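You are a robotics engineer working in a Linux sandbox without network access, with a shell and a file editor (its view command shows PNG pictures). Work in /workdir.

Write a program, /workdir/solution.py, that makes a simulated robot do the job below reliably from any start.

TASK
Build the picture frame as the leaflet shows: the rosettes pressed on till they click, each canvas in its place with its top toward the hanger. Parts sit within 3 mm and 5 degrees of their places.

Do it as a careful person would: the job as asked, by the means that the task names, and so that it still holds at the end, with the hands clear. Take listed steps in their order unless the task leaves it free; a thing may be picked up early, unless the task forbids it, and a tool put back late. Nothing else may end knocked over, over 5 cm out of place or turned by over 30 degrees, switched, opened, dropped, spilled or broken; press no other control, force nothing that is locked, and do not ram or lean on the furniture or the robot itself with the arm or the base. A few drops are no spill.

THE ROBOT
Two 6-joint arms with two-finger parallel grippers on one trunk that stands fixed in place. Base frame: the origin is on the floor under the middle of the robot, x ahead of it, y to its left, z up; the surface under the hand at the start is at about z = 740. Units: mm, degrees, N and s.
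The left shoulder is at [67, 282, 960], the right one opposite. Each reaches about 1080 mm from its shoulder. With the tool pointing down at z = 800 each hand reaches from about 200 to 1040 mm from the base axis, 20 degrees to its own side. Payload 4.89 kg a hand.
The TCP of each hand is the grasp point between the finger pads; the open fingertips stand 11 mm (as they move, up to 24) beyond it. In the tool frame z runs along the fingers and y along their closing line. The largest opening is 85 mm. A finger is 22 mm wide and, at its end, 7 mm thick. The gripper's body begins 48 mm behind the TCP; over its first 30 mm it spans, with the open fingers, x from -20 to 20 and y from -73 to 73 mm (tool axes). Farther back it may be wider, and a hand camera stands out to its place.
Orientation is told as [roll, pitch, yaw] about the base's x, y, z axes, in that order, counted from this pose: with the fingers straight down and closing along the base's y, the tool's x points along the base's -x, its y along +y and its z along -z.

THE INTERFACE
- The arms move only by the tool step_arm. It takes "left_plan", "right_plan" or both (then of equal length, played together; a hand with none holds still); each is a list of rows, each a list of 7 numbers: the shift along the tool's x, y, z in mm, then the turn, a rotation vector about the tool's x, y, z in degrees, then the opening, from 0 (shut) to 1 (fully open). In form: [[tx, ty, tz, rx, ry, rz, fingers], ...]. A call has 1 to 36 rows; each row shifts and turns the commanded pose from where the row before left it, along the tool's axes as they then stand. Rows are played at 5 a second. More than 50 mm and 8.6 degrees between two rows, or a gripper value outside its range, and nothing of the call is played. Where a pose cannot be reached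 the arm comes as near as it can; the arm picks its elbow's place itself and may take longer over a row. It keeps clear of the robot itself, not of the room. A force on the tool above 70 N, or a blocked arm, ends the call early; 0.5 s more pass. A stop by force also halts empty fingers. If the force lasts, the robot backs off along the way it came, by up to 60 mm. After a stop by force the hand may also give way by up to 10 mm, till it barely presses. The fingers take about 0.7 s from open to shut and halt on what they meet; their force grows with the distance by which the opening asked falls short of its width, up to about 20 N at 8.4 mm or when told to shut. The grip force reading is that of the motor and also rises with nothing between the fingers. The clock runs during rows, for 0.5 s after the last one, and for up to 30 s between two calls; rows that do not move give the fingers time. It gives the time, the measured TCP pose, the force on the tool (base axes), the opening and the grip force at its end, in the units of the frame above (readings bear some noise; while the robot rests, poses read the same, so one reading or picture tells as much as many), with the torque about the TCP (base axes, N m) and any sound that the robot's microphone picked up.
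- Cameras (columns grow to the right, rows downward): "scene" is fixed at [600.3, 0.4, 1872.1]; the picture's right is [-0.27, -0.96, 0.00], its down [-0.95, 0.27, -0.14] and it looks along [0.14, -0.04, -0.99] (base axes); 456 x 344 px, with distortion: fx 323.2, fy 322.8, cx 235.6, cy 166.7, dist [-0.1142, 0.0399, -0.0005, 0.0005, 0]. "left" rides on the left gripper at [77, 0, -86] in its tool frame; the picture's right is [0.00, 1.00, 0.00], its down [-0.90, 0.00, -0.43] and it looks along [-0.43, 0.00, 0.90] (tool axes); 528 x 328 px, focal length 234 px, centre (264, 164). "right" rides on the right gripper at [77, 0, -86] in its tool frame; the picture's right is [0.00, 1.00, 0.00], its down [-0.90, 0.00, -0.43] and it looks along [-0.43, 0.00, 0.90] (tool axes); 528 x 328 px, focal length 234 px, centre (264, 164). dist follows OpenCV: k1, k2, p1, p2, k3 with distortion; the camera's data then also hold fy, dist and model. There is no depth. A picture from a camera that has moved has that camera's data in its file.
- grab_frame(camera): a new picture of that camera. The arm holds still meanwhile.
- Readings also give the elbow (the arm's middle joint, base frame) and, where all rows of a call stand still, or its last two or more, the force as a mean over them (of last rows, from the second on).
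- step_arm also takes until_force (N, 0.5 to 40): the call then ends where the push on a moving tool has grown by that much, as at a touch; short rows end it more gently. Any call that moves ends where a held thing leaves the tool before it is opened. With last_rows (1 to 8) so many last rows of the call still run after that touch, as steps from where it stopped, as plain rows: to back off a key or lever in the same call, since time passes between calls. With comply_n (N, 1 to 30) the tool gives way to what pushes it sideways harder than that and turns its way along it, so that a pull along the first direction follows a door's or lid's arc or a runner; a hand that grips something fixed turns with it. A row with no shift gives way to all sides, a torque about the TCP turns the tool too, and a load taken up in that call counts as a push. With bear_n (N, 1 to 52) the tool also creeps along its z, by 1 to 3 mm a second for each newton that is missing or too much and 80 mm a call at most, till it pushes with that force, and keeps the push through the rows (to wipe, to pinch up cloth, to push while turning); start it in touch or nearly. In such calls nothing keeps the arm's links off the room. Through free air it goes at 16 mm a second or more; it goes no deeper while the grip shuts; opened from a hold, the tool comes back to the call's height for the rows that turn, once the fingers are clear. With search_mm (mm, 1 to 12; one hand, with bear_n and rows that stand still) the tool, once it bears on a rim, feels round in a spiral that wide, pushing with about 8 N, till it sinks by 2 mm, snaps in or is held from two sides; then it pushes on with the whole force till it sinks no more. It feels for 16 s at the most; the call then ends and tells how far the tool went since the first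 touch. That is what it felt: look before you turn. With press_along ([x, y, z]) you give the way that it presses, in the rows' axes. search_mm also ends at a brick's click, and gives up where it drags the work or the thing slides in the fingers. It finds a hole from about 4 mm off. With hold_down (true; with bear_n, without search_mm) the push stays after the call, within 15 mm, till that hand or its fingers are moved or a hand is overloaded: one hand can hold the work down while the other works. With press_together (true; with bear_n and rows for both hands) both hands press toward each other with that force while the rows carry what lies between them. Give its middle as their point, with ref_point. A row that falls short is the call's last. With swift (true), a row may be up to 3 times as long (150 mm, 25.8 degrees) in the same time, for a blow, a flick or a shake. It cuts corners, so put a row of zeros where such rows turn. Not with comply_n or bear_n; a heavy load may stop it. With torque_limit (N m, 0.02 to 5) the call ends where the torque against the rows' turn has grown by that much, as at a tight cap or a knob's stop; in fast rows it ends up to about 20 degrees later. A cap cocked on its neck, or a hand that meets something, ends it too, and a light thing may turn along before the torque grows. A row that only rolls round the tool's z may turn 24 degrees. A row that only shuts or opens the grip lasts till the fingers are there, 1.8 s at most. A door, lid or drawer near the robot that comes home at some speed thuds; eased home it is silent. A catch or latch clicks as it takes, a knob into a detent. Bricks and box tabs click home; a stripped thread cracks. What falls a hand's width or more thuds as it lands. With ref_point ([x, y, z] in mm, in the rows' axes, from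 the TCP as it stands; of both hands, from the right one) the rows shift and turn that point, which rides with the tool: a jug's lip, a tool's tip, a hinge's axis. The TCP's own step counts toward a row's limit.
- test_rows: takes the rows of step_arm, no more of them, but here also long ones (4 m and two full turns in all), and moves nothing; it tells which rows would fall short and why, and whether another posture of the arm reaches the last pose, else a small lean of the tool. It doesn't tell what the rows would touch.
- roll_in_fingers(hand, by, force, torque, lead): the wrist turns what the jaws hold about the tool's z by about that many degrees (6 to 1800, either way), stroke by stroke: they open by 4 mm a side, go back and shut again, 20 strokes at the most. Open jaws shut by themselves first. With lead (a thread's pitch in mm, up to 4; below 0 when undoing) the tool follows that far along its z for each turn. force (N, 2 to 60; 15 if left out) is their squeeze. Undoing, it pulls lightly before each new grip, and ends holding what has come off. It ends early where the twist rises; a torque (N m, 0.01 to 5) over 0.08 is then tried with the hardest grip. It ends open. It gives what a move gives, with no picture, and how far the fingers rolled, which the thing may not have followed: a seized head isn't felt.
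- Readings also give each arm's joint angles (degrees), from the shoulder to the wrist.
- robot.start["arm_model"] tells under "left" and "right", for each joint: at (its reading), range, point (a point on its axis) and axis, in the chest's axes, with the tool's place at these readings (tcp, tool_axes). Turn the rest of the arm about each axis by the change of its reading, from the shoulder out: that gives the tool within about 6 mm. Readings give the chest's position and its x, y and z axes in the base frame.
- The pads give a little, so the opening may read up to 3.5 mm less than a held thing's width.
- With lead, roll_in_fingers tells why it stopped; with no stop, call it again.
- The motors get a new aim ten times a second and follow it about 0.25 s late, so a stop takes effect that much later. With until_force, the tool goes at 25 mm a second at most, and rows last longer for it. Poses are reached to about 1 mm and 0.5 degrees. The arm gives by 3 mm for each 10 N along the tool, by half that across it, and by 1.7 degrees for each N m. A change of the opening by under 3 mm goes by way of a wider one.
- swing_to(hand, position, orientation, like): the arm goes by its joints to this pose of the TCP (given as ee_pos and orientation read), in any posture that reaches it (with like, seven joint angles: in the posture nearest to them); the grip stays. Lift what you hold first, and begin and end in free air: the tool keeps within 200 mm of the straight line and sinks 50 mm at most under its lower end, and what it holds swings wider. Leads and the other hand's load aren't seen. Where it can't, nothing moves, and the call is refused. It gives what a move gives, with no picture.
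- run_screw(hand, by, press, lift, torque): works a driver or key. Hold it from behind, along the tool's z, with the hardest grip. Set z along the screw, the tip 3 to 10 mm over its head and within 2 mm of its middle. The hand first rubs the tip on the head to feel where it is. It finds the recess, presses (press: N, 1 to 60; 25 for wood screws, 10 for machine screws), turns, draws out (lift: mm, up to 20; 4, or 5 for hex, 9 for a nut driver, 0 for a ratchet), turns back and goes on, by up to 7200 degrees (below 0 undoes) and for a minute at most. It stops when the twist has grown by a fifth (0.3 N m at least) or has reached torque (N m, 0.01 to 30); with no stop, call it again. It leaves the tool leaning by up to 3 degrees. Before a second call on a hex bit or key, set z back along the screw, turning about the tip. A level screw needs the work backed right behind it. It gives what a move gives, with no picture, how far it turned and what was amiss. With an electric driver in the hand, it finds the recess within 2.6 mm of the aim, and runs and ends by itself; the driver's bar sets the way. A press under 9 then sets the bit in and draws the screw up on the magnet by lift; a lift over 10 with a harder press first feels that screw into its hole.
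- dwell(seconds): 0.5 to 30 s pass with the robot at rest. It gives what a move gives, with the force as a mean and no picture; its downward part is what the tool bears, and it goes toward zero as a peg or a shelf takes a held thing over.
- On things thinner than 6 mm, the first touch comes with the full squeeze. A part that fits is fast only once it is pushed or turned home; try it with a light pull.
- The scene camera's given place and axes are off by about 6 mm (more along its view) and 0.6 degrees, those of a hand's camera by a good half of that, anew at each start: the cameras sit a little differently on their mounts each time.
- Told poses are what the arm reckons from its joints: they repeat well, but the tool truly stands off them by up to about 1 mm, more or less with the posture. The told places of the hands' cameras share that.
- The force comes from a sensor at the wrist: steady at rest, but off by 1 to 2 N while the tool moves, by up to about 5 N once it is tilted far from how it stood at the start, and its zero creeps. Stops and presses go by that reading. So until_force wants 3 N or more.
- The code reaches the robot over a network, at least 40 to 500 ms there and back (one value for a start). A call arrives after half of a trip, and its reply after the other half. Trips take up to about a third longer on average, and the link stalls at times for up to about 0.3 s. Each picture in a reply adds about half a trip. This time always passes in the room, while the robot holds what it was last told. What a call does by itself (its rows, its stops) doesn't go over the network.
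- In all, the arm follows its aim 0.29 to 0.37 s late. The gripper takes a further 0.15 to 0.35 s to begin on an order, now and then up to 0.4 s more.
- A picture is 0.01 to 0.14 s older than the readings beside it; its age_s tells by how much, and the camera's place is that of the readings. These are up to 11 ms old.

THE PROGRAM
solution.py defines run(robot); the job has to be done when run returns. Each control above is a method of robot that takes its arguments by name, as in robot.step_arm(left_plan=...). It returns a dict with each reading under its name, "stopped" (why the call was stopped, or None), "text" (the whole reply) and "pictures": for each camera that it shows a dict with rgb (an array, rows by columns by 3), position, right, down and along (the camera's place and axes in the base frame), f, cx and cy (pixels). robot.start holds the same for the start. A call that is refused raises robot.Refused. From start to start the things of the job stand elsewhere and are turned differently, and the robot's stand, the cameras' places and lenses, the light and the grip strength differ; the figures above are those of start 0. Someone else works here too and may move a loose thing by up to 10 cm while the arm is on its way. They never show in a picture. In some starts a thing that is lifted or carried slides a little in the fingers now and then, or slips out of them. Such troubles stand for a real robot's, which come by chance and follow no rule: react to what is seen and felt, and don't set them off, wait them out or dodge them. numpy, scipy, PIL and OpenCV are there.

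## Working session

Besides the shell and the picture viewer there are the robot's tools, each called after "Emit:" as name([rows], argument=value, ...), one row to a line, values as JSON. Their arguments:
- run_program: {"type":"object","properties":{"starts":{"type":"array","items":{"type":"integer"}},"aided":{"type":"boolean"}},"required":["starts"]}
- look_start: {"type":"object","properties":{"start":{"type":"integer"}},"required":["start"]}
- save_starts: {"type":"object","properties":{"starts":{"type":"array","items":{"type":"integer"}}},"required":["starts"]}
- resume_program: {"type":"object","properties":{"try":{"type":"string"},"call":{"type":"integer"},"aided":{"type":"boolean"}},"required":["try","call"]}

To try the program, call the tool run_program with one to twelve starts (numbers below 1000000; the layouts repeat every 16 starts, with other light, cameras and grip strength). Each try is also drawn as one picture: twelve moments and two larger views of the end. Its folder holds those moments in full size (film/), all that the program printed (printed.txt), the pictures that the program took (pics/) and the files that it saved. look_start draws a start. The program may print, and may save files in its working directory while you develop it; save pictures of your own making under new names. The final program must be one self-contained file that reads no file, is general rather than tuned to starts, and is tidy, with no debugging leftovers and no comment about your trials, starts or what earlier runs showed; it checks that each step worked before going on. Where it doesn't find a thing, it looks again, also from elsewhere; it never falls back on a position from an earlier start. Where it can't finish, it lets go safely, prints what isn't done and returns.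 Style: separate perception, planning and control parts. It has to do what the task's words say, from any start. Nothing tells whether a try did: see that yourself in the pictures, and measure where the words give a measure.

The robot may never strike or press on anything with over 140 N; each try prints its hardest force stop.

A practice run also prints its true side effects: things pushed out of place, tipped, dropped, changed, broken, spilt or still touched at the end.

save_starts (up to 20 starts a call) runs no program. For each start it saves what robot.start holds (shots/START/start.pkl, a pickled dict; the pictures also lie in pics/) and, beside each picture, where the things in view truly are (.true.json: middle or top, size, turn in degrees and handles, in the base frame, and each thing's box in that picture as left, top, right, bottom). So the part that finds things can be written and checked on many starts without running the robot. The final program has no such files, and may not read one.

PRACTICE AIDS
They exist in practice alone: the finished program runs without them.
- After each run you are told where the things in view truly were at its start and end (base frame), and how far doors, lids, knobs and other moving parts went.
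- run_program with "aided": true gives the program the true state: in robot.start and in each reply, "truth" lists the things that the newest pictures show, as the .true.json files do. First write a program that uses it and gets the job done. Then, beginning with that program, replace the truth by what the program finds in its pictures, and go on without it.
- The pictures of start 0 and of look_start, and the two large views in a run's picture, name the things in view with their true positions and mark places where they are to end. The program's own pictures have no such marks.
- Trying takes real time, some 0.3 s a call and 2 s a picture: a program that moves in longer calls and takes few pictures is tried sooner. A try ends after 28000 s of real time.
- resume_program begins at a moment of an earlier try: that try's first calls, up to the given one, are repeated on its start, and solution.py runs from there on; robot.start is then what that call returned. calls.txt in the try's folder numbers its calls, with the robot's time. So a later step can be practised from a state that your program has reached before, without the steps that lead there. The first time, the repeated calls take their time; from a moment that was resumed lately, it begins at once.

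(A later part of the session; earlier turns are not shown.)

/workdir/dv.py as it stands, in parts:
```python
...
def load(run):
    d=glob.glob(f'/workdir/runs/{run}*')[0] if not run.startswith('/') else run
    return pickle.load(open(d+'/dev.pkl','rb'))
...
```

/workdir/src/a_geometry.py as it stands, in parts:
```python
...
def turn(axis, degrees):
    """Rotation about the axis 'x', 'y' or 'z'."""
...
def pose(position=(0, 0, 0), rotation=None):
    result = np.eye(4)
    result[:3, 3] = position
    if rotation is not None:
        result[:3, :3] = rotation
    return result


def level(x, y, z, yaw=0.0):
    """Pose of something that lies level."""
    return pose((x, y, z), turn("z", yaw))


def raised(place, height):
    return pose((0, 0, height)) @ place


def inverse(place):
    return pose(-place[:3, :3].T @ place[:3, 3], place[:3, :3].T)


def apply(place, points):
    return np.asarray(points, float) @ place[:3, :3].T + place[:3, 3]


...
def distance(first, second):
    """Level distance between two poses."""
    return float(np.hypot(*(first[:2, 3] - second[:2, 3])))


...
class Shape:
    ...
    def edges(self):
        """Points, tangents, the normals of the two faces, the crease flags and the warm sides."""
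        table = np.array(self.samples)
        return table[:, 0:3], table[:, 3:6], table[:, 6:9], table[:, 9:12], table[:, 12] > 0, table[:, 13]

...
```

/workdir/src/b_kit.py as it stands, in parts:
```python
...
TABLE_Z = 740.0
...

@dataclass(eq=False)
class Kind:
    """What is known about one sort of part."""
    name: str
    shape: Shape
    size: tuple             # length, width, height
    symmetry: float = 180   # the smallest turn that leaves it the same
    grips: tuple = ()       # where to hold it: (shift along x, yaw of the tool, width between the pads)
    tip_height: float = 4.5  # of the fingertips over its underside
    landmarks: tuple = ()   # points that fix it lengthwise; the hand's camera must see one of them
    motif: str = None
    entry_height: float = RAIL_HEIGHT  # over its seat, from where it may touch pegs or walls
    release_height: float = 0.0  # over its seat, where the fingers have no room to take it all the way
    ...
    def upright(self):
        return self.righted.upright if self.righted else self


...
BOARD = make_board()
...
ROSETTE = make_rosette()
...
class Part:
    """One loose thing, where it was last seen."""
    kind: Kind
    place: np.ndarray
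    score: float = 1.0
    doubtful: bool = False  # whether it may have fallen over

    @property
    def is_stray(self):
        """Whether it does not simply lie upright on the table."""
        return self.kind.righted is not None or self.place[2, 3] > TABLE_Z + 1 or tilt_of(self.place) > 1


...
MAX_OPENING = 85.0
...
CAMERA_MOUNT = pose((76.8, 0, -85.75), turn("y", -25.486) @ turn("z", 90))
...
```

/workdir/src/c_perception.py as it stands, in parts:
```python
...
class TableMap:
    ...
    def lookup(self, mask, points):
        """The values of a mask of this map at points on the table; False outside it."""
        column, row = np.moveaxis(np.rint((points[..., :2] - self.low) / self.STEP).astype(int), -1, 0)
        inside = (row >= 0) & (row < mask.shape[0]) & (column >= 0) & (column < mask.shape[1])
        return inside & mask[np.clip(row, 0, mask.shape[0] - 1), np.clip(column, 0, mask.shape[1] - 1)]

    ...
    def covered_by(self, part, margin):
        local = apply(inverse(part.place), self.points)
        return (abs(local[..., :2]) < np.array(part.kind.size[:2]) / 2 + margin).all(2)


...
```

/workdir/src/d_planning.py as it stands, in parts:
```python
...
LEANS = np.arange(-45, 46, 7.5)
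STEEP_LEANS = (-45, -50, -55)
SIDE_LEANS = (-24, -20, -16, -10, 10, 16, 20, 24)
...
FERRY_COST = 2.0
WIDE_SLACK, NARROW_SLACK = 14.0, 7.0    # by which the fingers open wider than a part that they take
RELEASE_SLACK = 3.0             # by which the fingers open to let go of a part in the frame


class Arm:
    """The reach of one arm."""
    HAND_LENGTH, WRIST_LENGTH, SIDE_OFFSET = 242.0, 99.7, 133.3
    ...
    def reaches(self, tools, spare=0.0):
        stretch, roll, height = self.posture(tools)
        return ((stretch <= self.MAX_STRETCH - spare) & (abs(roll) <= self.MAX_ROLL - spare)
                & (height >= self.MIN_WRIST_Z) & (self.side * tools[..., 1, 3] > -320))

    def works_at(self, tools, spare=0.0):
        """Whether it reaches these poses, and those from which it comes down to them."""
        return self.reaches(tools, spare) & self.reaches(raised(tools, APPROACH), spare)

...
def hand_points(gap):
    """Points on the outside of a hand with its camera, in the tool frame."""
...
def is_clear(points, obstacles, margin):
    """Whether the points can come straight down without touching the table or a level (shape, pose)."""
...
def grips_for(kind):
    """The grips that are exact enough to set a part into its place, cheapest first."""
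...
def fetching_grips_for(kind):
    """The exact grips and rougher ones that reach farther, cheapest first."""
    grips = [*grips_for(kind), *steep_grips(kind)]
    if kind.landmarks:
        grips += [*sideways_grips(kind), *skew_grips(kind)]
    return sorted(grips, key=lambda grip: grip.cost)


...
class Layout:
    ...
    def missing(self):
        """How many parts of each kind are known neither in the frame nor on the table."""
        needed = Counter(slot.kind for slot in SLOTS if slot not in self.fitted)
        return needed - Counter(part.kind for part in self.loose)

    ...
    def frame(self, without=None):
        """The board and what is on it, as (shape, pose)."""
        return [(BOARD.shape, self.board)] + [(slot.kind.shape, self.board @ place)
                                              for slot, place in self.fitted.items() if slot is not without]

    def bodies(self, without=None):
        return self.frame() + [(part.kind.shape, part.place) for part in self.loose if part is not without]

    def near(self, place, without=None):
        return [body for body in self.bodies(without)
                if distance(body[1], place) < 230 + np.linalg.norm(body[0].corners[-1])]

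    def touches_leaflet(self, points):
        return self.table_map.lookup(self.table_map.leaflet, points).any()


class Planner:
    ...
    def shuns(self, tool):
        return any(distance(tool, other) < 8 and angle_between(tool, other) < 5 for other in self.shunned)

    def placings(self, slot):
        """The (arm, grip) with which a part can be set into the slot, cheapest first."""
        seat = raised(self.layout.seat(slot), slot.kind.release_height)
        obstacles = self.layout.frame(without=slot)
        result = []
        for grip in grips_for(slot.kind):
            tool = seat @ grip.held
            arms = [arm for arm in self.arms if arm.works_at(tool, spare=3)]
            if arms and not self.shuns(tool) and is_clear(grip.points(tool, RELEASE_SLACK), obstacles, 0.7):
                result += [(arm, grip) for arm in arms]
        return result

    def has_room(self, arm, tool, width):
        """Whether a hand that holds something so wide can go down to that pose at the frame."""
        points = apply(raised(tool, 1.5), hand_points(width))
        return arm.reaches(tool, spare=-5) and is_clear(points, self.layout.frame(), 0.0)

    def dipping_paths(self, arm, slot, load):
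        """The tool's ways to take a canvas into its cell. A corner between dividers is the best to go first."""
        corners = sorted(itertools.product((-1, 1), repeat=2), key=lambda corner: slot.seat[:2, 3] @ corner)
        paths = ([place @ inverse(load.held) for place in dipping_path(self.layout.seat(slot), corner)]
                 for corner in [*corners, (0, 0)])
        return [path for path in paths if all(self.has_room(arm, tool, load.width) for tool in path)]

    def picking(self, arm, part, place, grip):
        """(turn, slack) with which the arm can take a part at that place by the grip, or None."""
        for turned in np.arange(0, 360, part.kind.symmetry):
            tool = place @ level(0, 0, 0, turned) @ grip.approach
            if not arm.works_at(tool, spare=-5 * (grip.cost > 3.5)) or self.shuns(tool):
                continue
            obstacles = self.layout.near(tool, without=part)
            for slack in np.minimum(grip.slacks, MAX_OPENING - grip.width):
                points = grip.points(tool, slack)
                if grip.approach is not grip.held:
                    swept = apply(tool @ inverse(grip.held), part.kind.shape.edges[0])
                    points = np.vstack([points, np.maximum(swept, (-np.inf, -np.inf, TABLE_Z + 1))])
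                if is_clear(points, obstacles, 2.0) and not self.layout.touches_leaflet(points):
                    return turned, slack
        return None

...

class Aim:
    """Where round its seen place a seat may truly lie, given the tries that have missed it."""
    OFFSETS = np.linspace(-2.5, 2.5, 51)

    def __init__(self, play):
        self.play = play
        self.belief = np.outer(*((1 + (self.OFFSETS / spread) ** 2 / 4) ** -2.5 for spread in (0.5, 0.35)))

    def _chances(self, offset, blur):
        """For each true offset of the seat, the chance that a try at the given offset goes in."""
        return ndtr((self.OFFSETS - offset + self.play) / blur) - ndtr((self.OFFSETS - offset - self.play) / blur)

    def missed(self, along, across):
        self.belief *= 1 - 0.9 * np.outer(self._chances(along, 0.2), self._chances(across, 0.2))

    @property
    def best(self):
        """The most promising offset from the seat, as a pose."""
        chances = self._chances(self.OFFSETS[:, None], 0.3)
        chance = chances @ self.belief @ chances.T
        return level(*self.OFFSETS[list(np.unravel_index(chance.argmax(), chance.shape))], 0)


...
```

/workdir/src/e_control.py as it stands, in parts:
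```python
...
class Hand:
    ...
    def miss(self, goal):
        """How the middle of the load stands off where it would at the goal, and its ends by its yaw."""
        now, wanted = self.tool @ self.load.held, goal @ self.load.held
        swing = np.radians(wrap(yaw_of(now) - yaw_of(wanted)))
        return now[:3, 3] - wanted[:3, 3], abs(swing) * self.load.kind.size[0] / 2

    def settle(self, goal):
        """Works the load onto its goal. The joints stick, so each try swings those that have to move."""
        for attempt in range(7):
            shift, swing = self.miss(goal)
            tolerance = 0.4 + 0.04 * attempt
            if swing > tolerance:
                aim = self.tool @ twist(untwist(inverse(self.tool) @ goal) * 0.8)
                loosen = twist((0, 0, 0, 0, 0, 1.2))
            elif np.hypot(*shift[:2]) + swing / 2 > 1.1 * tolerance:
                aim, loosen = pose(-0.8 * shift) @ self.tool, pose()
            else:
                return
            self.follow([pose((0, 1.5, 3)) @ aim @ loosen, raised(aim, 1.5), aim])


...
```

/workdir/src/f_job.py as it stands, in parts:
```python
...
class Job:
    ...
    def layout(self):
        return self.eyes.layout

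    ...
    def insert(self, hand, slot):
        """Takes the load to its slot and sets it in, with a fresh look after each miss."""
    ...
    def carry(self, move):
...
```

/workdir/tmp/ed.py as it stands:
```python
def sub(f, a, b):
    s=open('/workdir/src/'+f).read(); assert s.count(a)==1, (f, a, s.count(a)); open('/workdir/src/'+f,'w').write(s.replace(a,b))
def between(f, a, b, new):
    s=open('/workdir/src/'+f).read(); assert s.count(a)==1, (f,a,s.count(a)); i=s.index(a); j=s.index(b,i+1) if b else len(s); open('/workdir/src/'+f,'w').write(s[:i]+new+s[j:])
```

```bash
cd /workdir && cat src/f_job.py
```

```text
# ======================================================================================
# The job
# ======================================================================================

SURVEY_TARGETS = ((790, 430), (790, 130), (980, 130), (980, 430))
CALIBRATION_VIEWS = ((220, 0, 0), (160, 50, 0), (160, 95, 0), (160, 135, 0), (160, 0, -30), (160, -45, 0),
                     (160, -90, -25), (160, -135, 0))     # span, yaw and pitch
SEARCH_VIEWS = ((320, 0), (240, 100), (240, -100))          # span and yaw
LEAST_SUPPORT = 0.42
PATIENCE = 16       # so many carries or searches in a row may fail to add a part to the frame


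class Eyes:
    """Takes the hands round for pictures and keeps the layout up to date."""

    def __init__(self, hands):
        self.hands = hands
        self.layout = None

    def views_from(self, hand, viewpoints):
        views = []
        for tool in viewpoints:
            if tool is not None:
                hand.travel(tool, MAX_OPENING)
                views.append(hand.look())
        return views

    def views_round(self, hand, place, spans_and_yaws):
        target = np.r_[place[:2, 3], TABLE_Z]
        return self.views_from(hand, [hand.arm.viewpoint(target, span, yaw * hand.arm.side)
                                      for span, yaw in spans_and_yaws])

    def survey(self):
        """Pictures of the whole table."""
        views = []
        for name in ("left", "right"):
            hand = self.hands.use(name)
            targets = [np.array([x, y * hand.arm.side, TABLE_Z]) for x, y in SURVEY_TARGETS]
            views += self.views_from(hand, [hand.arm.viewpoint(target, 345) for target in targets])
        return views

    def find_board(self, views):
        """Finds the board and its hanger, and learns from it how the cameras sit. Returns its pose."""
        table_map = TableMap(views)
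        found = detect(table_map, views, {BOARD: 1}, table_map.top)
        if not found:
            raise Setback("the board is not to be seen")
        board, close_views = found[0].place, []
        for name in ("right", "left"):
            hand = self.hands.use(name)
            target = board[:3, 3] + (-30, 50 * hand.arm.side, 0)
            own_views = self.views_from(hand, [hand.arm.viewpoint(target, span, yaw * hand.arm.side, pitch)
                                               for span, yaw, pitch in CALIBRATION_VIEWS])
            board = calibrate(own_views, board)
            if board is None:
                raise Setback(f"the {name} camera's views of the board do not agree")
            close_views += own_views
        hanger = hanger_side(close_views, board)
        if abs(hanger) < 0.1:
            raise Setback("the hanger is not to be seen")
        return board @ level(0, 0, 0, 0 if hanger > 0 else 180)

    def get_ready(self):
        views = self.survey()
        self.layout = Layout(self.find_board(views), TableMap(views))
        self.look_for_parts(views, self.layout.table_map)

    # ---- loose parts -------------------------------------------------------------------

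    def look_for_parts(self, views, table_map, least_support=0.0):
        """Forgets the parts that have gone from their places, and looks for the missing ones on the table."""
        layout = self.layout
        if layout.loose:
            surprises = [Surprise(view, layout.frame()) for view in views]
            layout.loose = [part for part in layout.loose if presence(surprises, part.kind, part.place) > -0.1]
        allowed = table_map.seen & layout.table_map.lookup(layout.table_map.top, table_map.points)
        for part in [Part(BOARD, layout.board), *layout.loose]:
            allowed &= ~table_map.covered_by(part, 3)
        layout.loose += detect(table_map, views, layout.missing(), allowed, least_support)

    def look_for_strays(self, views, place):
        """Looks for missing parts that have come to lie in their slots or anywhere else near a place."""
        layout = self.layout
        steps = np.arange(-200, 201, 5)
        middles = np.array(list(itertools.product(steps, steps, (7, 15, 23, 31)))) + np.r_[place[:2, 3], TABLE_Z]
        middles = middles[layout.table_map.lookup(layout.table_map.top, middles)]
        for slot in layout.open_slots():
            if layout.missing()[slot.kind] and slot.kind is not ROSETTE:
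                self.sees_in_place(views, slot)
        for kind in {slot.kind for slot in layout.open_slots()} & set(layout.missing()):
            stray = find_stray(views, kind, layout.bodies(), middles)
            if stray:
                layout.loose.append(stray)

    def look_near(self, hand, place):
        """Looks afresh round a place, and from more sides as long as something is missing."""
        views = []
        for span_and_yaw in SEARCH_VIEWS:
            views += self.views_round(hand, place, [span_and_yaw])
            if views:
                self.look_for_parts(views, TableMap.around(views, place), 0.55)
                if not self.layout.missing():
                    return
        if views:
            self.look_for_strays(views, place)

    def look_everywhere(self):
        views = self.survey()
        self.look_for_parts(views, TableMap(views))
        if self.layout.missing():
            self.look_near(self.hands.active, self.layout.board)

    def sight_part(self, hand, part, shift):
        """Checks that a part lies where it was, and refines its place."""
        view, others = hand.look(), self.layout.near(part.place, without=part)
        place, support = fit_lying([view], part, others, shift)
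        if support < LEAST_SUPPORT or presence([Surprise(view, others)], part.kind, place) < 0:
            self.layout.loose.remove(part)
            raise Setback(f"the {part.kind.name} is not where it was")
        part.place = place
        if part.kind.motif and motif_match(view, part.kind, place)[1] < -0.2:
            part.place = place @ level(0, 0, 0, 180)
            raise Setback(f"the {part.kind.name} lies the other way up")

    def sight_load(self, hand, keen=True, occluders=()):
        """Looks how the load sits in the fingers. Returns the view."""
        hand.check_load()
        load, view = hand.load, hand.look()
        held, support = track_held(view, load.kind, load.held, keen, occluders)
        if support > 0.35:
            load.held = held
        return view

    # ---- the frame ---------------------------------------------------------------------

    def fit_board(self, views, board, occluders=(), shift=4.0):
        """The board's pose near a guess, and its support. Canvases have too much play to count."""
        bodies = shifted(self.layout.frame(), board @ inverse(self.layout.board))
        return fit_frame(views, [body for body in bodies if body[0].picture is None],
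                         [*occluders, *(body for body in bodies if body[0].picture is not None)], shift)

    def sight_frame(self, views, occluders=()):
        """Refines where the frame stands."""
        layout = self.layout
        board, support = self.fit_board(views, layout.board, occluders)
        if support < 0.55:
            wide_board, wide_support = self.fit_board(views, layout.board, occluders, 12)
            if wide_support > max(0.55, support + 0.15):
                board, support = wide_board, wide_support
        if support < 0.35:
            raise FrameLost("the board is not where it was")
        layout.board = board

    def sight_spine(self, view, occluders):
        """Refines where the long divider stands in its groove."""
        layout = self.layout
        place, support = fit_fitted([view], LONG_DIVIDER, layout.board @ layout.fitted[SPINE],
                                    [*occluders, *layout.frame(without=SPINE)], play=0.25)
        if support > 0.5:
            layout.fitted[SPINE] = inverse(layout.board) @ place

    def find_frame(self, hand):
        """Looks for the frame, as far as it is built, round the place where it was."""
        layout = self.layout
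        views = self.views_round(hand, layout.board, ((345, 0), (345, 70)))
        table_map = TableMap.around(views, layout.board)
        kind = replace(BOARD, mounted=tuple((slot.kind.shape, place) for slot, place in layout.fitted.items()))
        guesses = [layout.board]
        for part in table_map.find(kind, table_map.seen, 1):
            swing = wrap(yaw_of(part.place) - yaw_of(layout.board), 180)
            guesses.append(level(*part.place[:3, 3], yaw_of(layout.board) + swing))
        board, support = max((self.fit_board(views, guess, shift=10) for guess in guesses), key=lambda fit: fit[1])
        if support < LEAST_SUPPORT:
            raise FrameLost("the board is not to be seen")
        layout.board = board

    def sees_in_place(self, views, slot):
        """Whether the slot's part shows in it, the right way up. If so, it is noted as fitted."""
        layout, kind = self.layout, slot.kind
        others = layout.frame(without=slot)
        place, support = fit_fitted(views, kind, layout.seat(slot), others)
        seen = (support > LEAST_SUPPORT and distance(place, layout.board @ slot.seat) < 3.6
                and presence([Surprise(view, others) for view in views], kind, place) > 0
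                and (not kind.motif or sum(motif_match(view, kind, place)[1] for view in views) > 0))
        if seen:
            layout.fitted[slot] = inverse(layout.board) @ place
        return seen

    def check_slots(self, views, slots):
        """Takes a part off the list of the fitted if it does not show in its slot. A rosette's click is proof enough."""
        for slot in slots:
            if not self.sees_in_place(views, slot) and slot.kind is not ROSETTE:
                del self.layout.fitted[slot]
                raise Setback(f"the {slot.label} does not show in its place")

    def inspect(self, hand):
        """A last look at the finished picture."""
        views = self.views_round(hand, self.layout.board, ((210, 0), (210, 100)))
        self.sight_frame(views)
        self.check_slots(views, STEPS[-1])


class Job:
    """Plans and carries until the frame is built."""

    def __init__(self, robot):
        self.hands = Hands(robot)
        self.eyes = Eyes(self.hands)
        self.planner = None
        self.done = False

    @property
    def layout(self):
        return self.eyes.layout

    # ---- one carry ---------------------------------------------------------------------

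    def pick(self, hand, move):
        part, grip = move.part, move.grip
        hand.travel(raised(move.source @ grip.approach, APPROACH), grip.width + move.slack)
        self.eyes.sight_part(hand, part, 6)
        goal = move.source @ grip.approach
        hand.follow([raised(goal, 28)], stride=10)
        hand.follow([goal], stride=5, until_force=8)
        self.eyes.sight_part(hand, part, 3)
        if abs(hand.tool[2, 3] - goal[2, 3]) > 2.5 or distance(hand.tool, move.source @ grip.approach) > 3.5:
            raise Setback(f"the fingers did not get round the {part.kind.name}")
        hand.set_opening(0)
        hand.load = Load.taken(part.kind, grip, inverse(hand.tool) @ move.source)
        self.layout.loose.remove(part)
        if not hand.is_holding:
            hand.let_go(move.slack)
            raise Setback(f"the fingers missed the {part.kind.name}")
        hand.rise(15)
        hand.check_load()

    def put_down(self, hand, spot):
        """Sets the load on the table."""
        hand.travel(raised(spot, CARRY_HEIGHT - TABLE_Z) @ inverse(hand.load.held))
        self.eyes.sight_load(hand)
        goal = spot @ inverse(hand.load.held)
        if not hand.follow([raised(goal, 25), raised(goal, 4)], stride=5, until_force=6):
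            hand.lower(goal[2, 3] - 2)
        hand.check_load()
        if hand.tool[2, 3] > goal[2, 3] + 9:
            raise Setback(f"something is in the way of the {hand.load.kind.name}")
        self.layout.loose.append(Part(hand.load.kind, spot))
        hand.let_go(NARROW_SLACK)

    def height_over_seat(self, hand, slot, points=None):
        """How high the load stands over its seat, at the pads or at the highest of some of its points."""
        points = [hand.load.pinch] if points is None else points
        height = apply(inverse(self.layout.seat(slot)) @ hand.tool @ hand.load.held, points)[:, 2].max()
        return height - slot.kind.release_height

    def is_seated(self, hand, slot):
        """Whether the load has gone all the way down, at the pads and at its ends."""
        if self.height_over_seat(hand, slot) > 8:
            return False
        self.eyes.sight_load(hand, False, self.layout.frame())
        return (self.height_over_seat(hand, slot) < 2.3
                and self.height_over_seat(hand, slot, slot.kind.shape.corners[::2]) < 4.5)

    def slide_in(self, hand, slot, bottom):
        """Slides a divider that has caught on the edge of a pad into the groove beside it."""
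        offset = (inverse(self.layout.board @ slot.seat) @ hand.tool @ hand.load.held)[1, 3]
        for shift in (-1.4, 2.6):
            if hand.is_holding and 1.0 < self.height_over_seat(hand, slot) < 4.8:
                hand.slide_across(shift if offset > 0 else -shift)
                hand.lower(bottom)

    def set_in(self, hand, slot, aim):
        """One try to take the load straight down to its seat. Returns whether it is in."""
        kind, seat = slot.kind, self.layout.seat(slot)
        goal = seat @ aim.best @ inverse(hand.load.held)
        if not self.planner.has_room(hand.arm, goal, hand.load.width):
            raise Setback(f"the {kind.name} sits badly in the fingers")
        entry, bottom = raised(goal, kind.entry_height + 3.5), goal[2, 3] - 2.5
        hand.clicked = False
        if hand.follow([entry], stride=5, until_force=8):
            return False
        hand.settle(entry)
        hand.lower(bottom)
        aim.missed(*(inverse(seat) @ hand.tool @ hand.load.held)[:2, 3])
        if kind in (LONG_DIVIDER, SHORT_DIVIDER):
            self.slide_in(hand, slot, bottom)
        elif self.height_over_seat(hand, slot) > 3 and hand.is_holding and not hand.clicked:
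            hand.feel_for_pegs()
        if kind is not ROSETTE:
            return self.is_seated(hand, slot)
        if not hand.clicked and hand.is_holding and self.height_over_seat(hand, slot) < 6:
            hand.lower(goal[2, 3] - 10, 25, stride=1)
        return hand.clicked

    def dip_in(self, hand, slot, attempt):
        """One try to take a canvas into its cell, corner first. Returns whether it is in."""
        paths = self.planner.dipping_paths(hand.arm, slot, hand.load)
        if not paths:
            raise Setback(f"the {slot.kind.name} sits badly in the fingers")
        path = paths[attempt % len(paths)]
        if not hand.follow(path[:2], stride=5, swing=3, until_force=8):
            hand.follow(path[2:], stride=1.5, swing=2, until_force=10)
        return self.is_seated(hand, slot)

    def insert(self, hand, slot):
        """Takes the load to its slot and sets it in, with a fresh look after each miss."""
        kind, load, seat = slot.kind, hand.load, self.layout.seat(slot)
        hand.travel(raised(seat, CARRY_HEIGHT - seat[2, 3]) @ inverse(load.held))
        aim = Aim(0.5 if kind is SHORT_DIVIDER else 0.85)
        for attempt in range(10 if kind is SHORT_DIVIDER else 5):
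            view = self.eyes.sight_load(hand)
            carried = [(kind.shape, view.tool @ load.held)]
            self.eyes.sight_frame([view], carried)
            if kind is SHORT_DIVIDER:
                self.eyes.sight_spine(view, carried)
            if self.dip_in(hand, slot, attempt) if kind.motif else self.set_in(hand, slot, aim):
                return
            hand.rise()
        raise Setback(f"the {slot.label} does not go in")

    def carry(self, move):
        hand, slot = self.hands.use(move.arm.name), move.slot
        self.pick(hand, move)
        if slot is None:
            self.put_down(hand, move.target)
            return
        self.insert(hand, slot)
        hand.let_go(RELEASE_SLACK if slot.kind.motif else NARROW_SLACK)
        self.layout.fitted[slot] = inverse(self.layout.board) @ self.layout.seat(slot)
        view = hand.look()
        self.eyes.sight_frame([view])
        self.eyes.check_slots([view], [slot])

    # ---- the whole ---------------------------------------------------------------------

    def empty(self, hand):
        """Lifts a hand clear and puts its load, if any, back on the table."""
        if not hand.is_holding:
            hand.load = None
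        hand.rise()
        if hand.load:
            spot = self.planner.resting_spot(hand.arm, hand.load.kind, hand.load.held, hand.tool)
            if spot is None:
                raise Setback(f"there is no room for the {hand.load.kind.name}")
            self.put_down(hand, spot)

    def recover(self, setback):
        """Empties the hand and looks afresh at the place where things went wrong."""
        hand = self.hands.active
        place = hand.tool
        self.empty(hand)
        if self.planner:
            self.planner.shunned.append(place)
            if isinstance(setback, FrameLost):
                self.eyes.find_frame(hand)
            self.eyes.look_near(hand, place)

    def advance(self):
        """Does the next thing that has to be done."""
        if self.planner is None:
            self.eyes.get_ready()
            self.planner = Planner([hand.arm for hand in self.hands], self.layout)
        slots = self.layout.open_slots()
        if not slots:
            self.eyes.inspect(self.hands.active)
            self.done = True
            return
        if any(self.layout.missing()[slot.kind] for slot in slots):
            self.eyes.look_everywhere()
            slots = self.layout.open_slots()
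        move = self.planner.next_move(slots)
        if move:
            self.carry(move)
        elif self.planner.shunned:
            self.planner.shunned.clear()
        elif slots:
            print("no way to fetch the", slots[0].label)
            self.layout.loose = [part for part in self.layout.loose if part.kind is not slots[0].kind]

    def build(self):
        setback, most_fitted, fruitless = None, 0, 0
        while not self.done and fruitless < PATIENCE:
            try:
                if setback:
                    self.recover(setback)
                setback = None
                self.advance()
            except Setback as trouble:
                print(trouble)
                setback = trouble
            fitted = len(self.layout.fitted) if self.layout else 0
            most_fitted, fruitless = max(most_fitted, fitted), 0 if fitted > most_fitted else fruitless + 1

    def finish(self):
        """Lets go of whatever is held, takes the hands clear and says what is not done."""
        hand = self.hands.active
        try:
            self.empty(hand)
        except Setback as trouble:
            print(trouble)
            if hand.load:
                hand.lower(TABLE_Z, stride=3)
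                hand.let_go(NARROW_SLACK)
        self.hands.park()
        left = [slot.label for slot in SLOTS if not self.layout or slot not in self.layout.fitted]
        print("not done: " + ", ".join(left) if left else "the frame is built")


def run(robot):
    job = Job(robot)
    try:
        job.build()
    except robot.Refused as refusal:
        print("the robot refused a move:", refusal)
    finally:
        job.finish()
```

```bash
cd /workdir && cat src/exp.py tmp/ed.py build.sh && cat dv.py && cat tmp/t2.py && ls runs | tail -30
```

```text
def _run(robot):
    hands = Hands(robot); rng = np.random.default_rng(1); out = []
    mode = int(round(robot.start['left_ee_pos'][0] * 10)) 
    h = hands.use('right'); G0 = pose((813, -69, 835), TOOL_DOWN)
    h.travel(G0, 8.0)
    def row(shift): return np.r_[np.asarray(shift, float) @ h.tool[:3, :3], 0, 0, 0]
    y0 = h.tool[:3, 3].copy(); seq = []
    for k in range(30):
        h.play([row((0, 0.25 if k < 15 else -0.25, 0))]); seq.append((h.tool[:3, 3] - y0).round(1)[:2].tolist())
    out.append(f'ramp {seq}')
    for var in range(4):
        res = []
        for t in range(8):
            goal = pose((*rng.uniform(-3, 3, 2), 0)) @ G0
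            h.follow([raised(pose((*rng.uniform(-1, 1, 2), 0)) @ goal, 17)], stride=14)
            h.follow([goal], stride=5, until_force=8)
            errs = [(h.tool - goal)[:2, 3]]
            for k in range(3):
                e = (h.tool - goal)[:3, 3]; aim = pose(-(0.8 if var == 0 else 1.0) * e) @ h.tool
                if var == 0: path = [pose((0, 1.5, 3)) @ aim, raised(aim, 1.5), aim]
                if var == 1: path = [pose((0, 5, 5)) @ aim, pose((0, 2, 3)) @ aim, pose((0, 0, 1.5)) @ aim, aim]
                if var == 2: path = [pose((0, y, z)) @ aim for y, z in ((4, 5), (-3, 4), (2, 3), (-1.2, 2), (0.6, 1), (0, 0))]
                if var == 3: path = [pose((0, y, z)) @ aim for y, z in ((4, 6), (3, 5), (2.2, 4), (1.4, 3), (0.7, 2), (0, 1), (0, 0))]
                h.follow(path); errs.append((h.tool - goal)[:2, 3])
            h.lower(goal[2, 3] - 11); errs.append((h.tool - goal)[:2, 3])
            res.append(np.array(errs))
        res = np.array(res)
        out.append(f'var {var} rms x {np.sqrt((res[..., 0] ** 2).mean(0))} y {np.sqrt((res[..., 1] ** 2).mean(0))} drift {(res[:, 4] - res[:, 3]).mean(0)} {(res[:, 4] - res[:, 3]).std(0)}')
        out.append('  y ' + ' | '.join(' '.join(f'{v:.1f}' for v in r[:, 1]) for r in res))
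    # hand-over poses
    h.travel(h.arm.rest, MAX_OPENING)
    L, R = hands.left, hands.right
    for xs, z in ((28, 830), (20, 830)):
        tl = pose((720 + xs, 0, z)) @ pose(rotation=turn('x', -45) @ TOOL_DOWN) @ pose((0, 0, -20))
        tr = pose((720 - xs, 0, z)) @ pose(rotation=turn('x', 45) @ TOOL_DOWN) @ pose((0, 0, -20))
        out.append(f'posture {np.array(L.arm.posture(tl))} {np.array(R.arm.posture(tr))}')
        L.opening, R.opening = 12.0, 30.0
        a = L.follow([tl @ pose((0, 0, -70)), tl]); b = R.follow([tr @ pose((0, 0, -70))]); c = R.follow([tr], stride=8, until_force=8)
        out.append(f'handover {xs} {a} {b} {c} {_mv(tl, L.tool)} {_mv(tr, R.tool)} ' + DEV['log'][-1][-300:])
        L.look(); R.look()
        L.follow([tl @ pose((0, 0, -70))]); R.follow([tr @ pose((0, 0, -70))])
    print('\n'.join(out))
def sub(f, a, b):
    s=open('/workdir/src/'+f).read(); assert s.count(a)==1, (f, a, s.count(a)); open('/workdir/src/'+f,'w').write(s.replace(a,b))
def between(f, a, b, new):
    s=open('/workdir/src/'+f).read(); assert s.count(a)==1, (f,a,s.count(a)); i=s.index(a); j=s.index(b,i+1) if b else len(s); open('/workdir/src/'+f,'w').write(s[:i]+new+s[j:])
#!/bin/bash
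# build.sh [dev tail ...]
cd /workdir
python3 - "$@" <<'P'
import sys,glob
s=''.join(open(f).read() for f in sorted(glob.glob('src/[a-g]_*.py'))).replace('#MOTIFS#',open('src/motifs.txt').read())
open('sol.py','w').write(s.rstrip()+'\n')
open('solution.py','w').write(s.rstrip()+'\n'+''.join('\n\n'+open(f).read() for f in sys.argv[1:]))
P
"""dv.py RUN scale cols n... : views with fitted outlines -> tmp/a.png"""
import sys,pickle,glob
from sol import *
KINDS={k.name:k for k in [BOARD]+[s.kind for s in SLOTS]}
def load(run):
    d=glob.glob(f'/workdir/runs/{run}*')[0] if not run.startswith('/') else run
    return pickle.load(open(d+'/dev.pkl','rb'))
def mkview(v,cam=None):
    w=View.__new__(View); w.tool=v['tool']; w.gap=v['gap']; w.rgb=v['rgb']; w.focal=v['focal']; w.centre=v['centre']; w.size=np.array(v['rgb'].shape[1::-1]); w.camera=cam or Camera(v['mount'],v['table']); w.n=v['n']; return w
def occ(f): return [(KINDS[n].shape,p) for n,p in f['occ']]
def draw(w,items,sc,label=''):
    im=cv2.resize(w.rgb[...,::-1],None,fx=sc,fy=sc,interpolation=cv2.INTER_CUBIC)
    for kind,place,oc,col in items:
        pts,*_=w.visible_edges(kind.shape,place,oc)
        for u,v in (w.project(pts)+.5)*sc-.5: cv2.circle(im,(int(round(u)),int(round(v))),1 if sc>1.4 else 0,col,-1)
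    cv2.putText(im,label,(4,16),0,.55,(0,0,255),2); return im
def tile(ims,cols):
    while len(ims)%cols: ims.append(ims[0]*0)
    cv2.imwrite('/workdir/tmp/a.png',np.vstack([np.hstack(ims[i:i+cols]) for i in range(0,len(ims),cols)]))
if __name__=='__main__':
    D=load(sys.argv[1]); sc=float(sys.argv[2]); ims=[]
    for a in sys.argv[4:]:
        v=D['views'][int(a.rstrip('p'))]; w=mkview(v)
        ims.append(draw(w,[] if a.endswith('p') else [(KINDS[f['kind']],f['after'],occ(f),(255,0,255) if f['what']=='board' else (255,255,0)) for f in v['fits']],sc,a))
    tile(ims,int(sys.argv[3]))
import sys,glob,pickle,time,json; sys.path.insert(0,'.')
from sol import *
np.set_printoptions(precision=1,suppress=True,linewidth=200)
class FM(TableMap):
    def __init__(s):
        s.low=np.array([560.,-740]); x,y=np.meshgrid(np.arange(560,1240,2.),np.arange(-740,740,2.)); s.points=np.dstack([x,y,x*0+752])
        s.top=(x>620)&(x<1150)&(abs(y)<620); s.leaflet=x>1170
def kind_of(n):
    if 'canvas' in n: return CANVASES[n.split()[1]]
    return {'long frame rail':LONG_RAIL,'short frame rail':SHORT_RAIL,'corner rosette':ROSETTE,'long divider':LONG_DIVIDER,'short divider':SHORT_DIVIDER}[n]
def layout(s):
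    T=[]
    for c in ('scene','left','right'):
        for t in json.load(open(f'shots/{s}/pics/000_{c}.true.json'))['things']:
            if not any(t['centre']==u['centre'] for u in T): T.append(t)
    b=[t for t in T if 'board' in t['name']][0]
    L=Layout(level(*b['centre'][:2],740,b['yaw'])@level(0,-11.5,0),FM())
    for t in T:
        if 'board' not in t['name'] and 'leaflet' not in t['name']: L.loose.append(Part(kind_of(t['name']),level(*t['centre'][:2],740,t['yaw'])))
    return L
def gs(g):
    y,l=yaw_and_lean(g.approach); return f"x{apply(g.held,(0,0,24))[0]:.0f}/l{l[1]:.0f}"+(f"/r{l[0]:.0f}" if abs(l[0])>1 else '')+('/w70' if g.width>60 else '')
if __name__=='__main__':
  for s in map(int,sys.argv[1:]):
    st=pickle.load(open(f'shots/{s}/start.pkl','rb')); L=layout(s); P=Planner([Arm(n,st) for n in('left','right')],L); o=[]; t=time.time()
    for step in STEPS:
        for _ in range(14):
            pend=[x for x in step if x not in L.fitted]
            if not pend: break
            if not any(p.kind is x.kind for p in L.loose for x in pend):
                for x in pend:
                    pl=P.placings(x); o.append(f"({x.kind.name[:3]} {gs(pl[0][1]) if pl else 'NOPLACE'})"); L.fitted[x]=x.seat
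                break
            m,slot=P.next_move(pend)
            if not m:
                o.append('FAIL '+str([(x.label,len(P.placings(x))) for x in pend])+str([(p.place[:2,3],round(yaw_of(p.place))) for p in L.loose if any(p.kind is x.kind for x in pend)]))
                for x in pend: L.fitted[x]=x.seat
                break
            nm=''.join(w[0] for w in m.part.kind.name.split()).upper() if not m.part.kind.motif else m.part.kind.motif[:3]
            o.append(f"{'' if m.slot else '*'}{nm}:{m.arm.name[0]}{gs(m.grip)}"+('!' if m.slack<10 else ''))
            if m.slot: L.loose.remove(m.part); L.fitted[slot]=slot.seat
            else: m.part.place=m.target
    print(s,f'{time.time()-t:.0f}s',' '.join(o),flush=True)
012_start18
012_start19
012_start20
012_start21
012_start22
012_start23
012_start24
012_start25
012_start26
012_start31
013_start16
013_start18
013_start19
013_start23
013_start24
013_start31
014_start27
014_start28
014_start29
014_start30
014_start32
014_start33
014_start34
014_start37
014_start40
014_start41
014_start42
014_start47
015_start28
015_start37
```

```bash
cd /workdir && cat sm.py lg.sh tmp/z.py; grep -h "gap" runs/014_start27/log.txt | awk '{for(i=1;i<=NF;i++) if($i=="gap") print int($(i+1)*2)/2}' | sort -n | uniq -c | head -50
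```

```text
"""sm.py RUN : one line per carry"""
import sys,glob,re,os
for d in sorted(glob.glob(f'/workdir/runs/{sys.argv[1]}*')):
    if not os.path.exists(d+'/log.txt'): print('==',d,'NO LOG'); continue
    print('==',d.split('/')[-1]); blocks=open(d+'/log.txt').read().split('CARRY ')
    for i,b in enumerate(blocks[1:],1):
        h=b.split('\n')[0]; m=re.match(r'(.*?) \[.*?\] (left|right) (.*?) slack \S+ -> (.*) cost',h)
        ev=[]
        for l in b.split('\n')[1:]:
            if 'search_mm' in l: ev.append('S'+(re.search(r'first touch: \[(.*?)\]',l).group(1).replace(' ','') if 'first touch: [' in l else '?'))
            if "'bear_n': 3.5" in l: ev.append('rub')
            if "'until_force': 10" in l: ev.append('dipSTOP' if 'stopped' in l else 'dip')
            if ' corner ' in l and float(l.split()[-1])>2: ev.append('c'+l.split()[-1])
            if 'STRAY' in l or 'INJECT' in l: ev.append('<'+re.sub(r'array|[()\[\] ]+',' ',l.split('] ',1)[1])+'>')
            if 'snap' in l: ev.append('snap')
            if 'thud' in l: ev.append('THUD')
            if 'passed its limit' in l: ev.append('FORCE')
            if 'out of reach' in l: ev.append('REACH')
            if ' height ' in l and ev[-1:]!=['h'+l.split()[-1]]: ev.append('h'+l.split()[-1])
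            if 'SETBACK' in l: ev.append('!'+l.split('SETBACK ')[1][4:40]+'!')
            if ' fitted ' in l:
                mm=re.search(r'sup (\S+) moved \[(.*?)\]',l); v=[float(x) for x in mm.group(2).split()]; ev.append(f'V{mm.group(1)}({v[0]:.1f},{v[1]:.1f},{v[2]:.1f},{v[5]:.1f})')
        sup=[float(x) for x in re.findall(r'held .*? sup (\S+)',b)]; bs=[float(x) for x in re.findall(r'board board .*? sup (\S+)',b)]; ly=[float(x) for x in re.findall(r'lying .*? sup (\S+)',b)]
        line=f"{i:2d} {m.group(1)[:13]:13s} {m.group(2)[0]} {m.group(3).replace(' side-0','').replace(' side0','').replace('yaw','y').replace('lean','l')}{' *' if 'spot' in m.group(4) else ''} m{b.count(' miss ')} sup {min(ly,default=0):.2f}/{min(sup,default=0):.2f}/{min(bs,default=0):.2f} "+' '.join(ev)
        if len(sys.argv)<3 or re.search(r' S|!|THUD|FORCE|REACH|rub',line): print(line[:330])
#!/bin/bash
# lg.sh RUN from to : compact log between carries
f=$(ls -d /workdir/runs/$1* | head -1)/log.txt
awk -v a=$2 -v b=${3:-$2} '/CARRY/{c++} c>=a&&c<=b' $f | grep -v "  look " | sed -E 's/(left|right) joints allow a turn[^|]*\|?//; s/stopped in row ([0-9]+) \((left|right) hand\): the force on the tool changed by as much as[^|]*/TOUCH@\1/; s/stops so far[^|]*\|?//; s/step (left|right) //; s/ +/ /g; s/, /,/g; s/.until_force.: /uf/' | cut -c1-${W:-230}
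"""z.py RUN scale x0 y0 x1 y1 cols n... : zoomed crops with outlines (board group drawn whole)"""
import sys
sys.path.insert(0,'/workdir')
from dv import *
D=load(sys.argv[1]); sc=float(sys.argv[2]); x0,y0,x1,y1=[int(int(a)*sc) for a in sys.argv[3:7]]; ims=[]
for a in sys.argv[8:]:
    v=D['views'][int(a.rstrip('p'))]; w=mkview(v); items=[]
    if not a.endswith('p'):
        for f in v['fits']:
            o=occ(f)
            if f['what']=='board':
                M=f['after']@inverse(f['before']); items.append((BOARD,f['after'],o,(255,0,255)))
                for i,(n,p) in enumerate(f['occ']):
                    if KINDS[n].landmarks and abs(p[2,3]-747.5)<4: items.append((KINDS[n],M@p,o[:i]+o[i+1:]+[(BOARD.shape,f['after'])],(255,0,255)))
            else: items.append((KINDS[f['kind']],f['after'],o,(255,255,0) if f['what']!='wall' else (0,255,0)))
    im=draw(w,items,sc)[y0:y1,x0:x1].copy(); cv2.putText(im,a,(4,16),0,.55,(0,0,255),2); ims.append(im)
tile(ims,int(sys.argv[7]))
     35 8
      3 14
     10 14.5
      3 21.5
     35 22
     26 23
      2 23.5
      8 29.5
     11 30
     12 36
      9 37
     30 50
     12 52.5
     19 64
      5 84.5
     33 85
```

```bash
cd /workdir && cp -r src bak/src_015 && cat > tmp/e1.py <<'EOF'
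import sys; sys.path.insert(0,'tmp')
from ed import *
# ---- kit
sub('b_kit.py','''    doubtful: bool = False  # whether it may have fallen over
''','''    doubtful: bool = True   # whether it may have fallen over, until it has been looked at closely
''')
# ---- planning
sub('d_planning.py','STEEP_LEANS = (-45, -50, -55)','STEEP_LEANS = (-45, 50, 55)')
sub('d_planning.py','''RELEASE_SLACK = 3.0             # by which the fingers open to let go of a part in the frame
''','''RELEASE_SLACK = 3.0             # by which the fingers open to let go of a part in the frame
TIPPING = 75.0                  # by which a hand turns a fallen rosette toward upright
MEETING_POINT = (720, 0, 830)   # where one hand passes a fallen bar to the other
MEETING_RUN = 70.0              # how far the hands come straight up to it
''')
sub('d_planning.py','''@dataclass(eq=False)
class Move:
    """One carry: a part goes to its slot, or to a spot from which it can be taken there."""
    arm: Arm
    part: Part
    turned: float           # by which of its symmetries the part's frame is turned for the grip
    grip: Grip
    slack: float            # by which the fingers open wider than the part
    target: np.ndarray
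    slot: Slot
    cost: float
''','''def tipped(kind, grip):
    """The pose over a spot of the table from which a fallen rosette drops a turn nearer to upright."""
    place = pose(rotation=turn("y", -TIPPING))
    points = apply(place, np.vstack([kind.shape.edges[0], grip.points(grip.held, NARROW_SLACK)]))
    return raised(place, 1.5 - points[:, 2].min())


@dataclass(eq=False)
class Handover:
    """A fallen bar goes to the other hand, which takes it a quarter turn nearer to upright."""
    place: np.ndarray       # of the bar as the giver knows it
    taker: Arm
    grip: Grip
    righted_place: np.ndarray


@dataclass(eq=False)
class Move:
    """One carry. The part goes to a slot, or to a spot on the table, or else it is turned toward upright."""
    arm: Arm
    part: Part
    turned: float           # by which of its symmetries the part's frame is turned for the grip
    grip: Grip
    slack: float            # by which the fingers open wider than the part
    cost: float
    slot: Slot = None
    spot: np.ndarray = None
''')
sub('d_planning.py','Counter(part.kind for part in self.loose)','Counter(part.kind.upright for part in self.loose)')
sub('d_planning.py','''    def bodies(self, without=None):
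''','''    def ideal_frame(self):
        """The same with each part in the middle of its play, as far as a finger would nudge it."""
        return [(BOARD.shape, self.board)] + [(slot.kind.shape, self.board @ slot.seat) for slot in self.fitted]

    def bodies(self, without=None):
''')
sub('d_planning.py','''    def touches_leaflet(self, points):
        return self.table_map.lookup(self.table_map.leaflet, points).any()
''','''    def leaves_room(self, points, tool, without=None):
        """Whether some points round a tool pose are clear of the table and of all that is on it."""
        return (is_clear(points, self.near(tool, without), 2.0)
                and not self.table_map.lookup(self.table_map.leaflet, points).any())
''')
between('d_planning.py','    def placings(self, slot):','    def dipping_paths','''    def placings(self, slot):
        """The (arm, grip) with which a part can be set into the slot, cheapest first."""
        seat = raised(self.layout.board @ slot.seat, slot.kind.release_height)
        obstacles = self.layout.ideal_frame()
        result = []
        for grip in grips_for(slot.kind):
            tool = seat @ grip.held
            arms = [arm for arm in self.arms if arm.works_at(tool, spare=3)]
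            if arms and not self.shuns(tool) and is_clear(grip.points(tool, RELEASE_SLACK), obstacles, 0.7):
                result += [(arm, grip) for arm in arms]
        return result

    def has_room(self, arm, tool, width):
        """Whether a hand that holds something so wide can go down to about that pose at the frame."""
        points = apply(raised(tool, 3.5), hand_points(width))
        return arm.reaches(tool, spare=-5) and is_clear(points, self.layout.ideal_frame(), -0.5)

''')
between('d_planning.py','    def picking(self','class Aim:','''    def handover(self, giver, kind, grip):
        """How an arm that holds a fallen bar by that grip can pass it on, or None."""
        taker = next(arm for arm in self.arms if arm is not giver)
        for swing in (0, -20, 20, -40, 40):
            place = level(*MEETING_POINT, swing) @ pose(rotation=turn("x", -45 * giver.side))
            place = place @ level(0, 0, 0, 90 - 90 * giver.side)
            righted_place = place @ kind.stance @ inverse(kind.righted.stance)
            for other in grips_for(kind.righted):
                apart = abs(grip.held[0, 3] - other.held[0, 3])
                ways = ((giver, place @ grip.held), (taker, righted_place @ other.held))
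                if apart > 39 and max(grip.held[2, 2], other.held[2, 2]) < -0.999 and all(
                        arm.reaches(tool @ pose((0, 0, -back)), 10) for arm, tool in ways for back in (0, MEETING_RUN)):
                    return Handover(place, taker, other, righted_place)
        return None

    def rightings(self, kind):
        """The (arm, grip) with which a fallen part can be turned toward upright, cheapest first."""
        ways = [(arm, grip) for grip in grips_for(kind) for arm in self.arms]
        if kind.upright is not ROSETTE:
            return [(arm, grip) for arm, grip in ways if grip.held[2, 2] < -0.999 and self.handover(arm, kind, grip)]
        releases = [tipped(kind, grip) @ grip.held for _, grip in ways]
        return [way for way, tool in zip(ways, releases) if tool[2, 2] < -0.55 and (tool @ CAMERA_MOUNT)[2, 3] > 55]

    def picking(self, arm, part, grip):
        """(turn, slack) with which the arm can take a part by the grip, or None."""
        for turned in np.arange(0, 360, part.kind.symmetry):
            tool = part.place @ level(0, 0, 0, turned) @ grip.approach
            if not arm.works_at(tool, spare=-5 * (grip.cost > 3.5)) or self.shuns(tool):
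                continue
            for slack in np.minimum(grip.slacks, MAX_OPENING - grip.width):
                points = grip.points(tool, slack)
                if grip.approach is not grip.held:
                    swept = apply(tool @ inverse(grip.held), part.kind.shape.edges[0])
                    points = np.vstack([points, np.maximum(swept, (-np.inf, -np.inf, TABLE_Z + 1))])
                if self.layout.leaves_room(points, tool, without=part):
                    return turned, slack
        return None

    def direct(self, part, ways, slot):
        """A carry by the first of some (arm, grip) with which the part can be taken, or None."""
        for arm, grip in ways:
            found = self.picking(arm, part, grip)
            if found:
                travel = distance(part.place, self.layout.seat(slot)) if slot else 0
                return Move(arm, part, found[0], grip, found[1], slot=slot,
                            cost=grip.cost + 0.3 * (found[1] < WIDE_SLACK) + travel / 2000)
        return None

    def free_spots(self, part):
        """Level poses on the bare table, with room for the fingers all round."""
        table_map = self.layout.table_map
        free = table_map.top & ~table_map.covered_by(Part(BOARD, self.layout.board), 20)
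        for other in self.layout.loose:
            if other is not part:
                free &= ~table_map.covered_by(other, 0)
        for tool in self.shunned:
            free &= np.linalg.norm(table_map.points[..., :2] - tool[:2, 3], axis=2) > 15
        room = cv2.distanceTransform(free.astype(np.uint8), cv2.DIST_L2, 3) * table_map.STEP > 24
        spots = np.array([level(x, y, TABLE_Z, yaw) for x in range(660, 961, 20) for y in range(-520, 521, 20)
                          for yaw in range(0, 360, 15)])
        length, width, _ = part.kind.size
        outline = np.array([(x, y, 0, 1) for x in np.linspace(-length / 2, length / 2, 9)
                            for y in (-width / 2, 0, width / 2)])
        points = np.einsum("nij,kj->nki", spots, outline)
        return spots[table_map.lookup(room, points).all(1)]

    def cheapest_release(self, part, width, tools, costs):
        """The index of the cheapest of some tool poses at which a hand has room to let go of a part, or None."""
        points = hand_points(width + NARROW_SLACK)
        return next((index for index in np.argsort(costs)[:300] if np.isfinite(costs[index])
                     and self.layout.leaves_room(apply(raised(tools[index], 3.5), points), tools[index], part)), None)

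    def resting_spot(self, arm, load, tool, attitude=pose()):
        """The pose at which a load can be set down with the least travel, or None. It may be asked to be tilted."""
        part = Part(load.kind, tool @ load.held)
        spots = self.free_spots(part) @ attitude
        tools = spots @ inverse(load.held)
        effort = np.linalg.norm(tools[:, :3, 3] - tool[:3, 3], axis=1) - 40 * (tools[:, :3, 0] @ tool[:3, 0])
        effort += np.maximum(spots[:, 0, 3] - 820, 0)
        index = self.cheapest_release(part, load.width, tools, np.where(arm.works_at(tools, spare=10), effort, np.inf))
        return None if index is None else spots[index]

    def ferry(self, part, ways):
        """A carry to a spot on the table from which the part can go on by one of some (arm, grip)."""
        spots = self.free_spots(part)
        onward = np.full(len(spots), np.inf)
        for arm, grip in ways[:12]:
            onward = np.minimum(onward, np.where(arm.works_at(spots @ grip.held, spare=10), grip.cost, np.inf))
        detour = sum(np.linalg.norm(spots[:, :2, 3] - place[:2, 3], axis=1) for place in (part.place, self.layout.board))
        best = None
        for grip, arm in itertools.product(fetching_grips_for(part.kind), self.arms):
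            floor = FERRY_COST + 0.4 * grip.cost
            if not np.isfinite(onward).any() or best and floor + onward.min() >= best.cost - 0.3:
                break
            found = self.picking(arm, part, grip)
            if found:
                tools = spots @ grip.held
                costs = np.where(arm.works_at(tools, spare=6), floor + onward + detour / 2000, np.inf)
                index = self.cheapest_release(part, grip.width, tools, costs)
                if index is not None and (best is None or costs[index] < best.cost):
                    best = Move(arm, part, found[0], grip, found[1], costs[index], spot=spots[index])
        return best

    def move_for(self, part, ways, slot=None):
        """The carry by one of some (arm, grip), or one that makes it possible or much easier; or None."""
        move = self.direct(part, ways, slot)
        if ways and (move is None or move.cost > FERRY_COST + ways[0][1].cost + 0.3):
            options = [option for option in (move, self.ferry(part, ways)) if option]
            move = min(options, key=lambda option: option.cost, default=None)
        return move

    def moves_to(self, slots, parts):
        """The carries of the best pairing of parts with slots, cheapest first."""
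        costs, placings = np.full((len(slots), len(parts)), 1e6), [self.placings(slot) for slot in slots]
        for (i, slot), (j, part) in itertools.product(enumerate(slots), enumerate(parts)):
            if part.kind is slot.kind and placings[i]:
                move = self.direct(part, placings[i], slot)
                costs[i, j] = min(move.cost if move else np.inf, FERRY_COST + placings[i][0][1].cost + 0.5)
        for i, j in sorted(zip(*linear_sum_assignment(costs)), key=lambda pair: costs[pair]):
            if costs[i, j] < 1e6:
                yield self.move_for(parts[j], placings[i], slots[i])

    def next_move(self, slots):
        """The next carry toward filling these slots, or None. Parts that have fallen or gone astray go first."""
        parts = [part for part in self.layout.loose if any(part.kind.upright is slot.kind for slot in slots)]
        moves = itertools.chain(
            (self.move_for(part, self.rightings(part.kind)) for part in parts if part.kind.righted),
            self.moves_to(slots, [part for part in parts if part.is_stray]), self.moves_to(slots, parts))
        return next((move for move in moves if move), None)


''')
# ---- control
sub('e_control.py','''    def settle(self, goal):
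        """Works the load onto its goal. The joints stick, so each try swings those that have to move."""
        for attempt in range(7):
            shift, swing = self.miss(goal)
            tolerance = 0.4 + 0.04 * attempt
''','''    def settle(self, goal, play):
        """Works the load onto its goal. The joints stick, so each try swings those that have to move."""
        for attempt in range(7):
            shift, swing = self.miss(goal)
            tolerance = 0.15 + 0.3 * play + 0.04 * attempt
''')
sub('e_control.py','pose(-0.8 * shift) @ self.tool, pose()','pose(-0.6 * shift) @ self.tool, pose()')
sub('f_job.py','hand.settle(entry)','hand.settle(entry, aim.play)')
EOF
python3 tmp/e1.py
```

```text
(no output)
```

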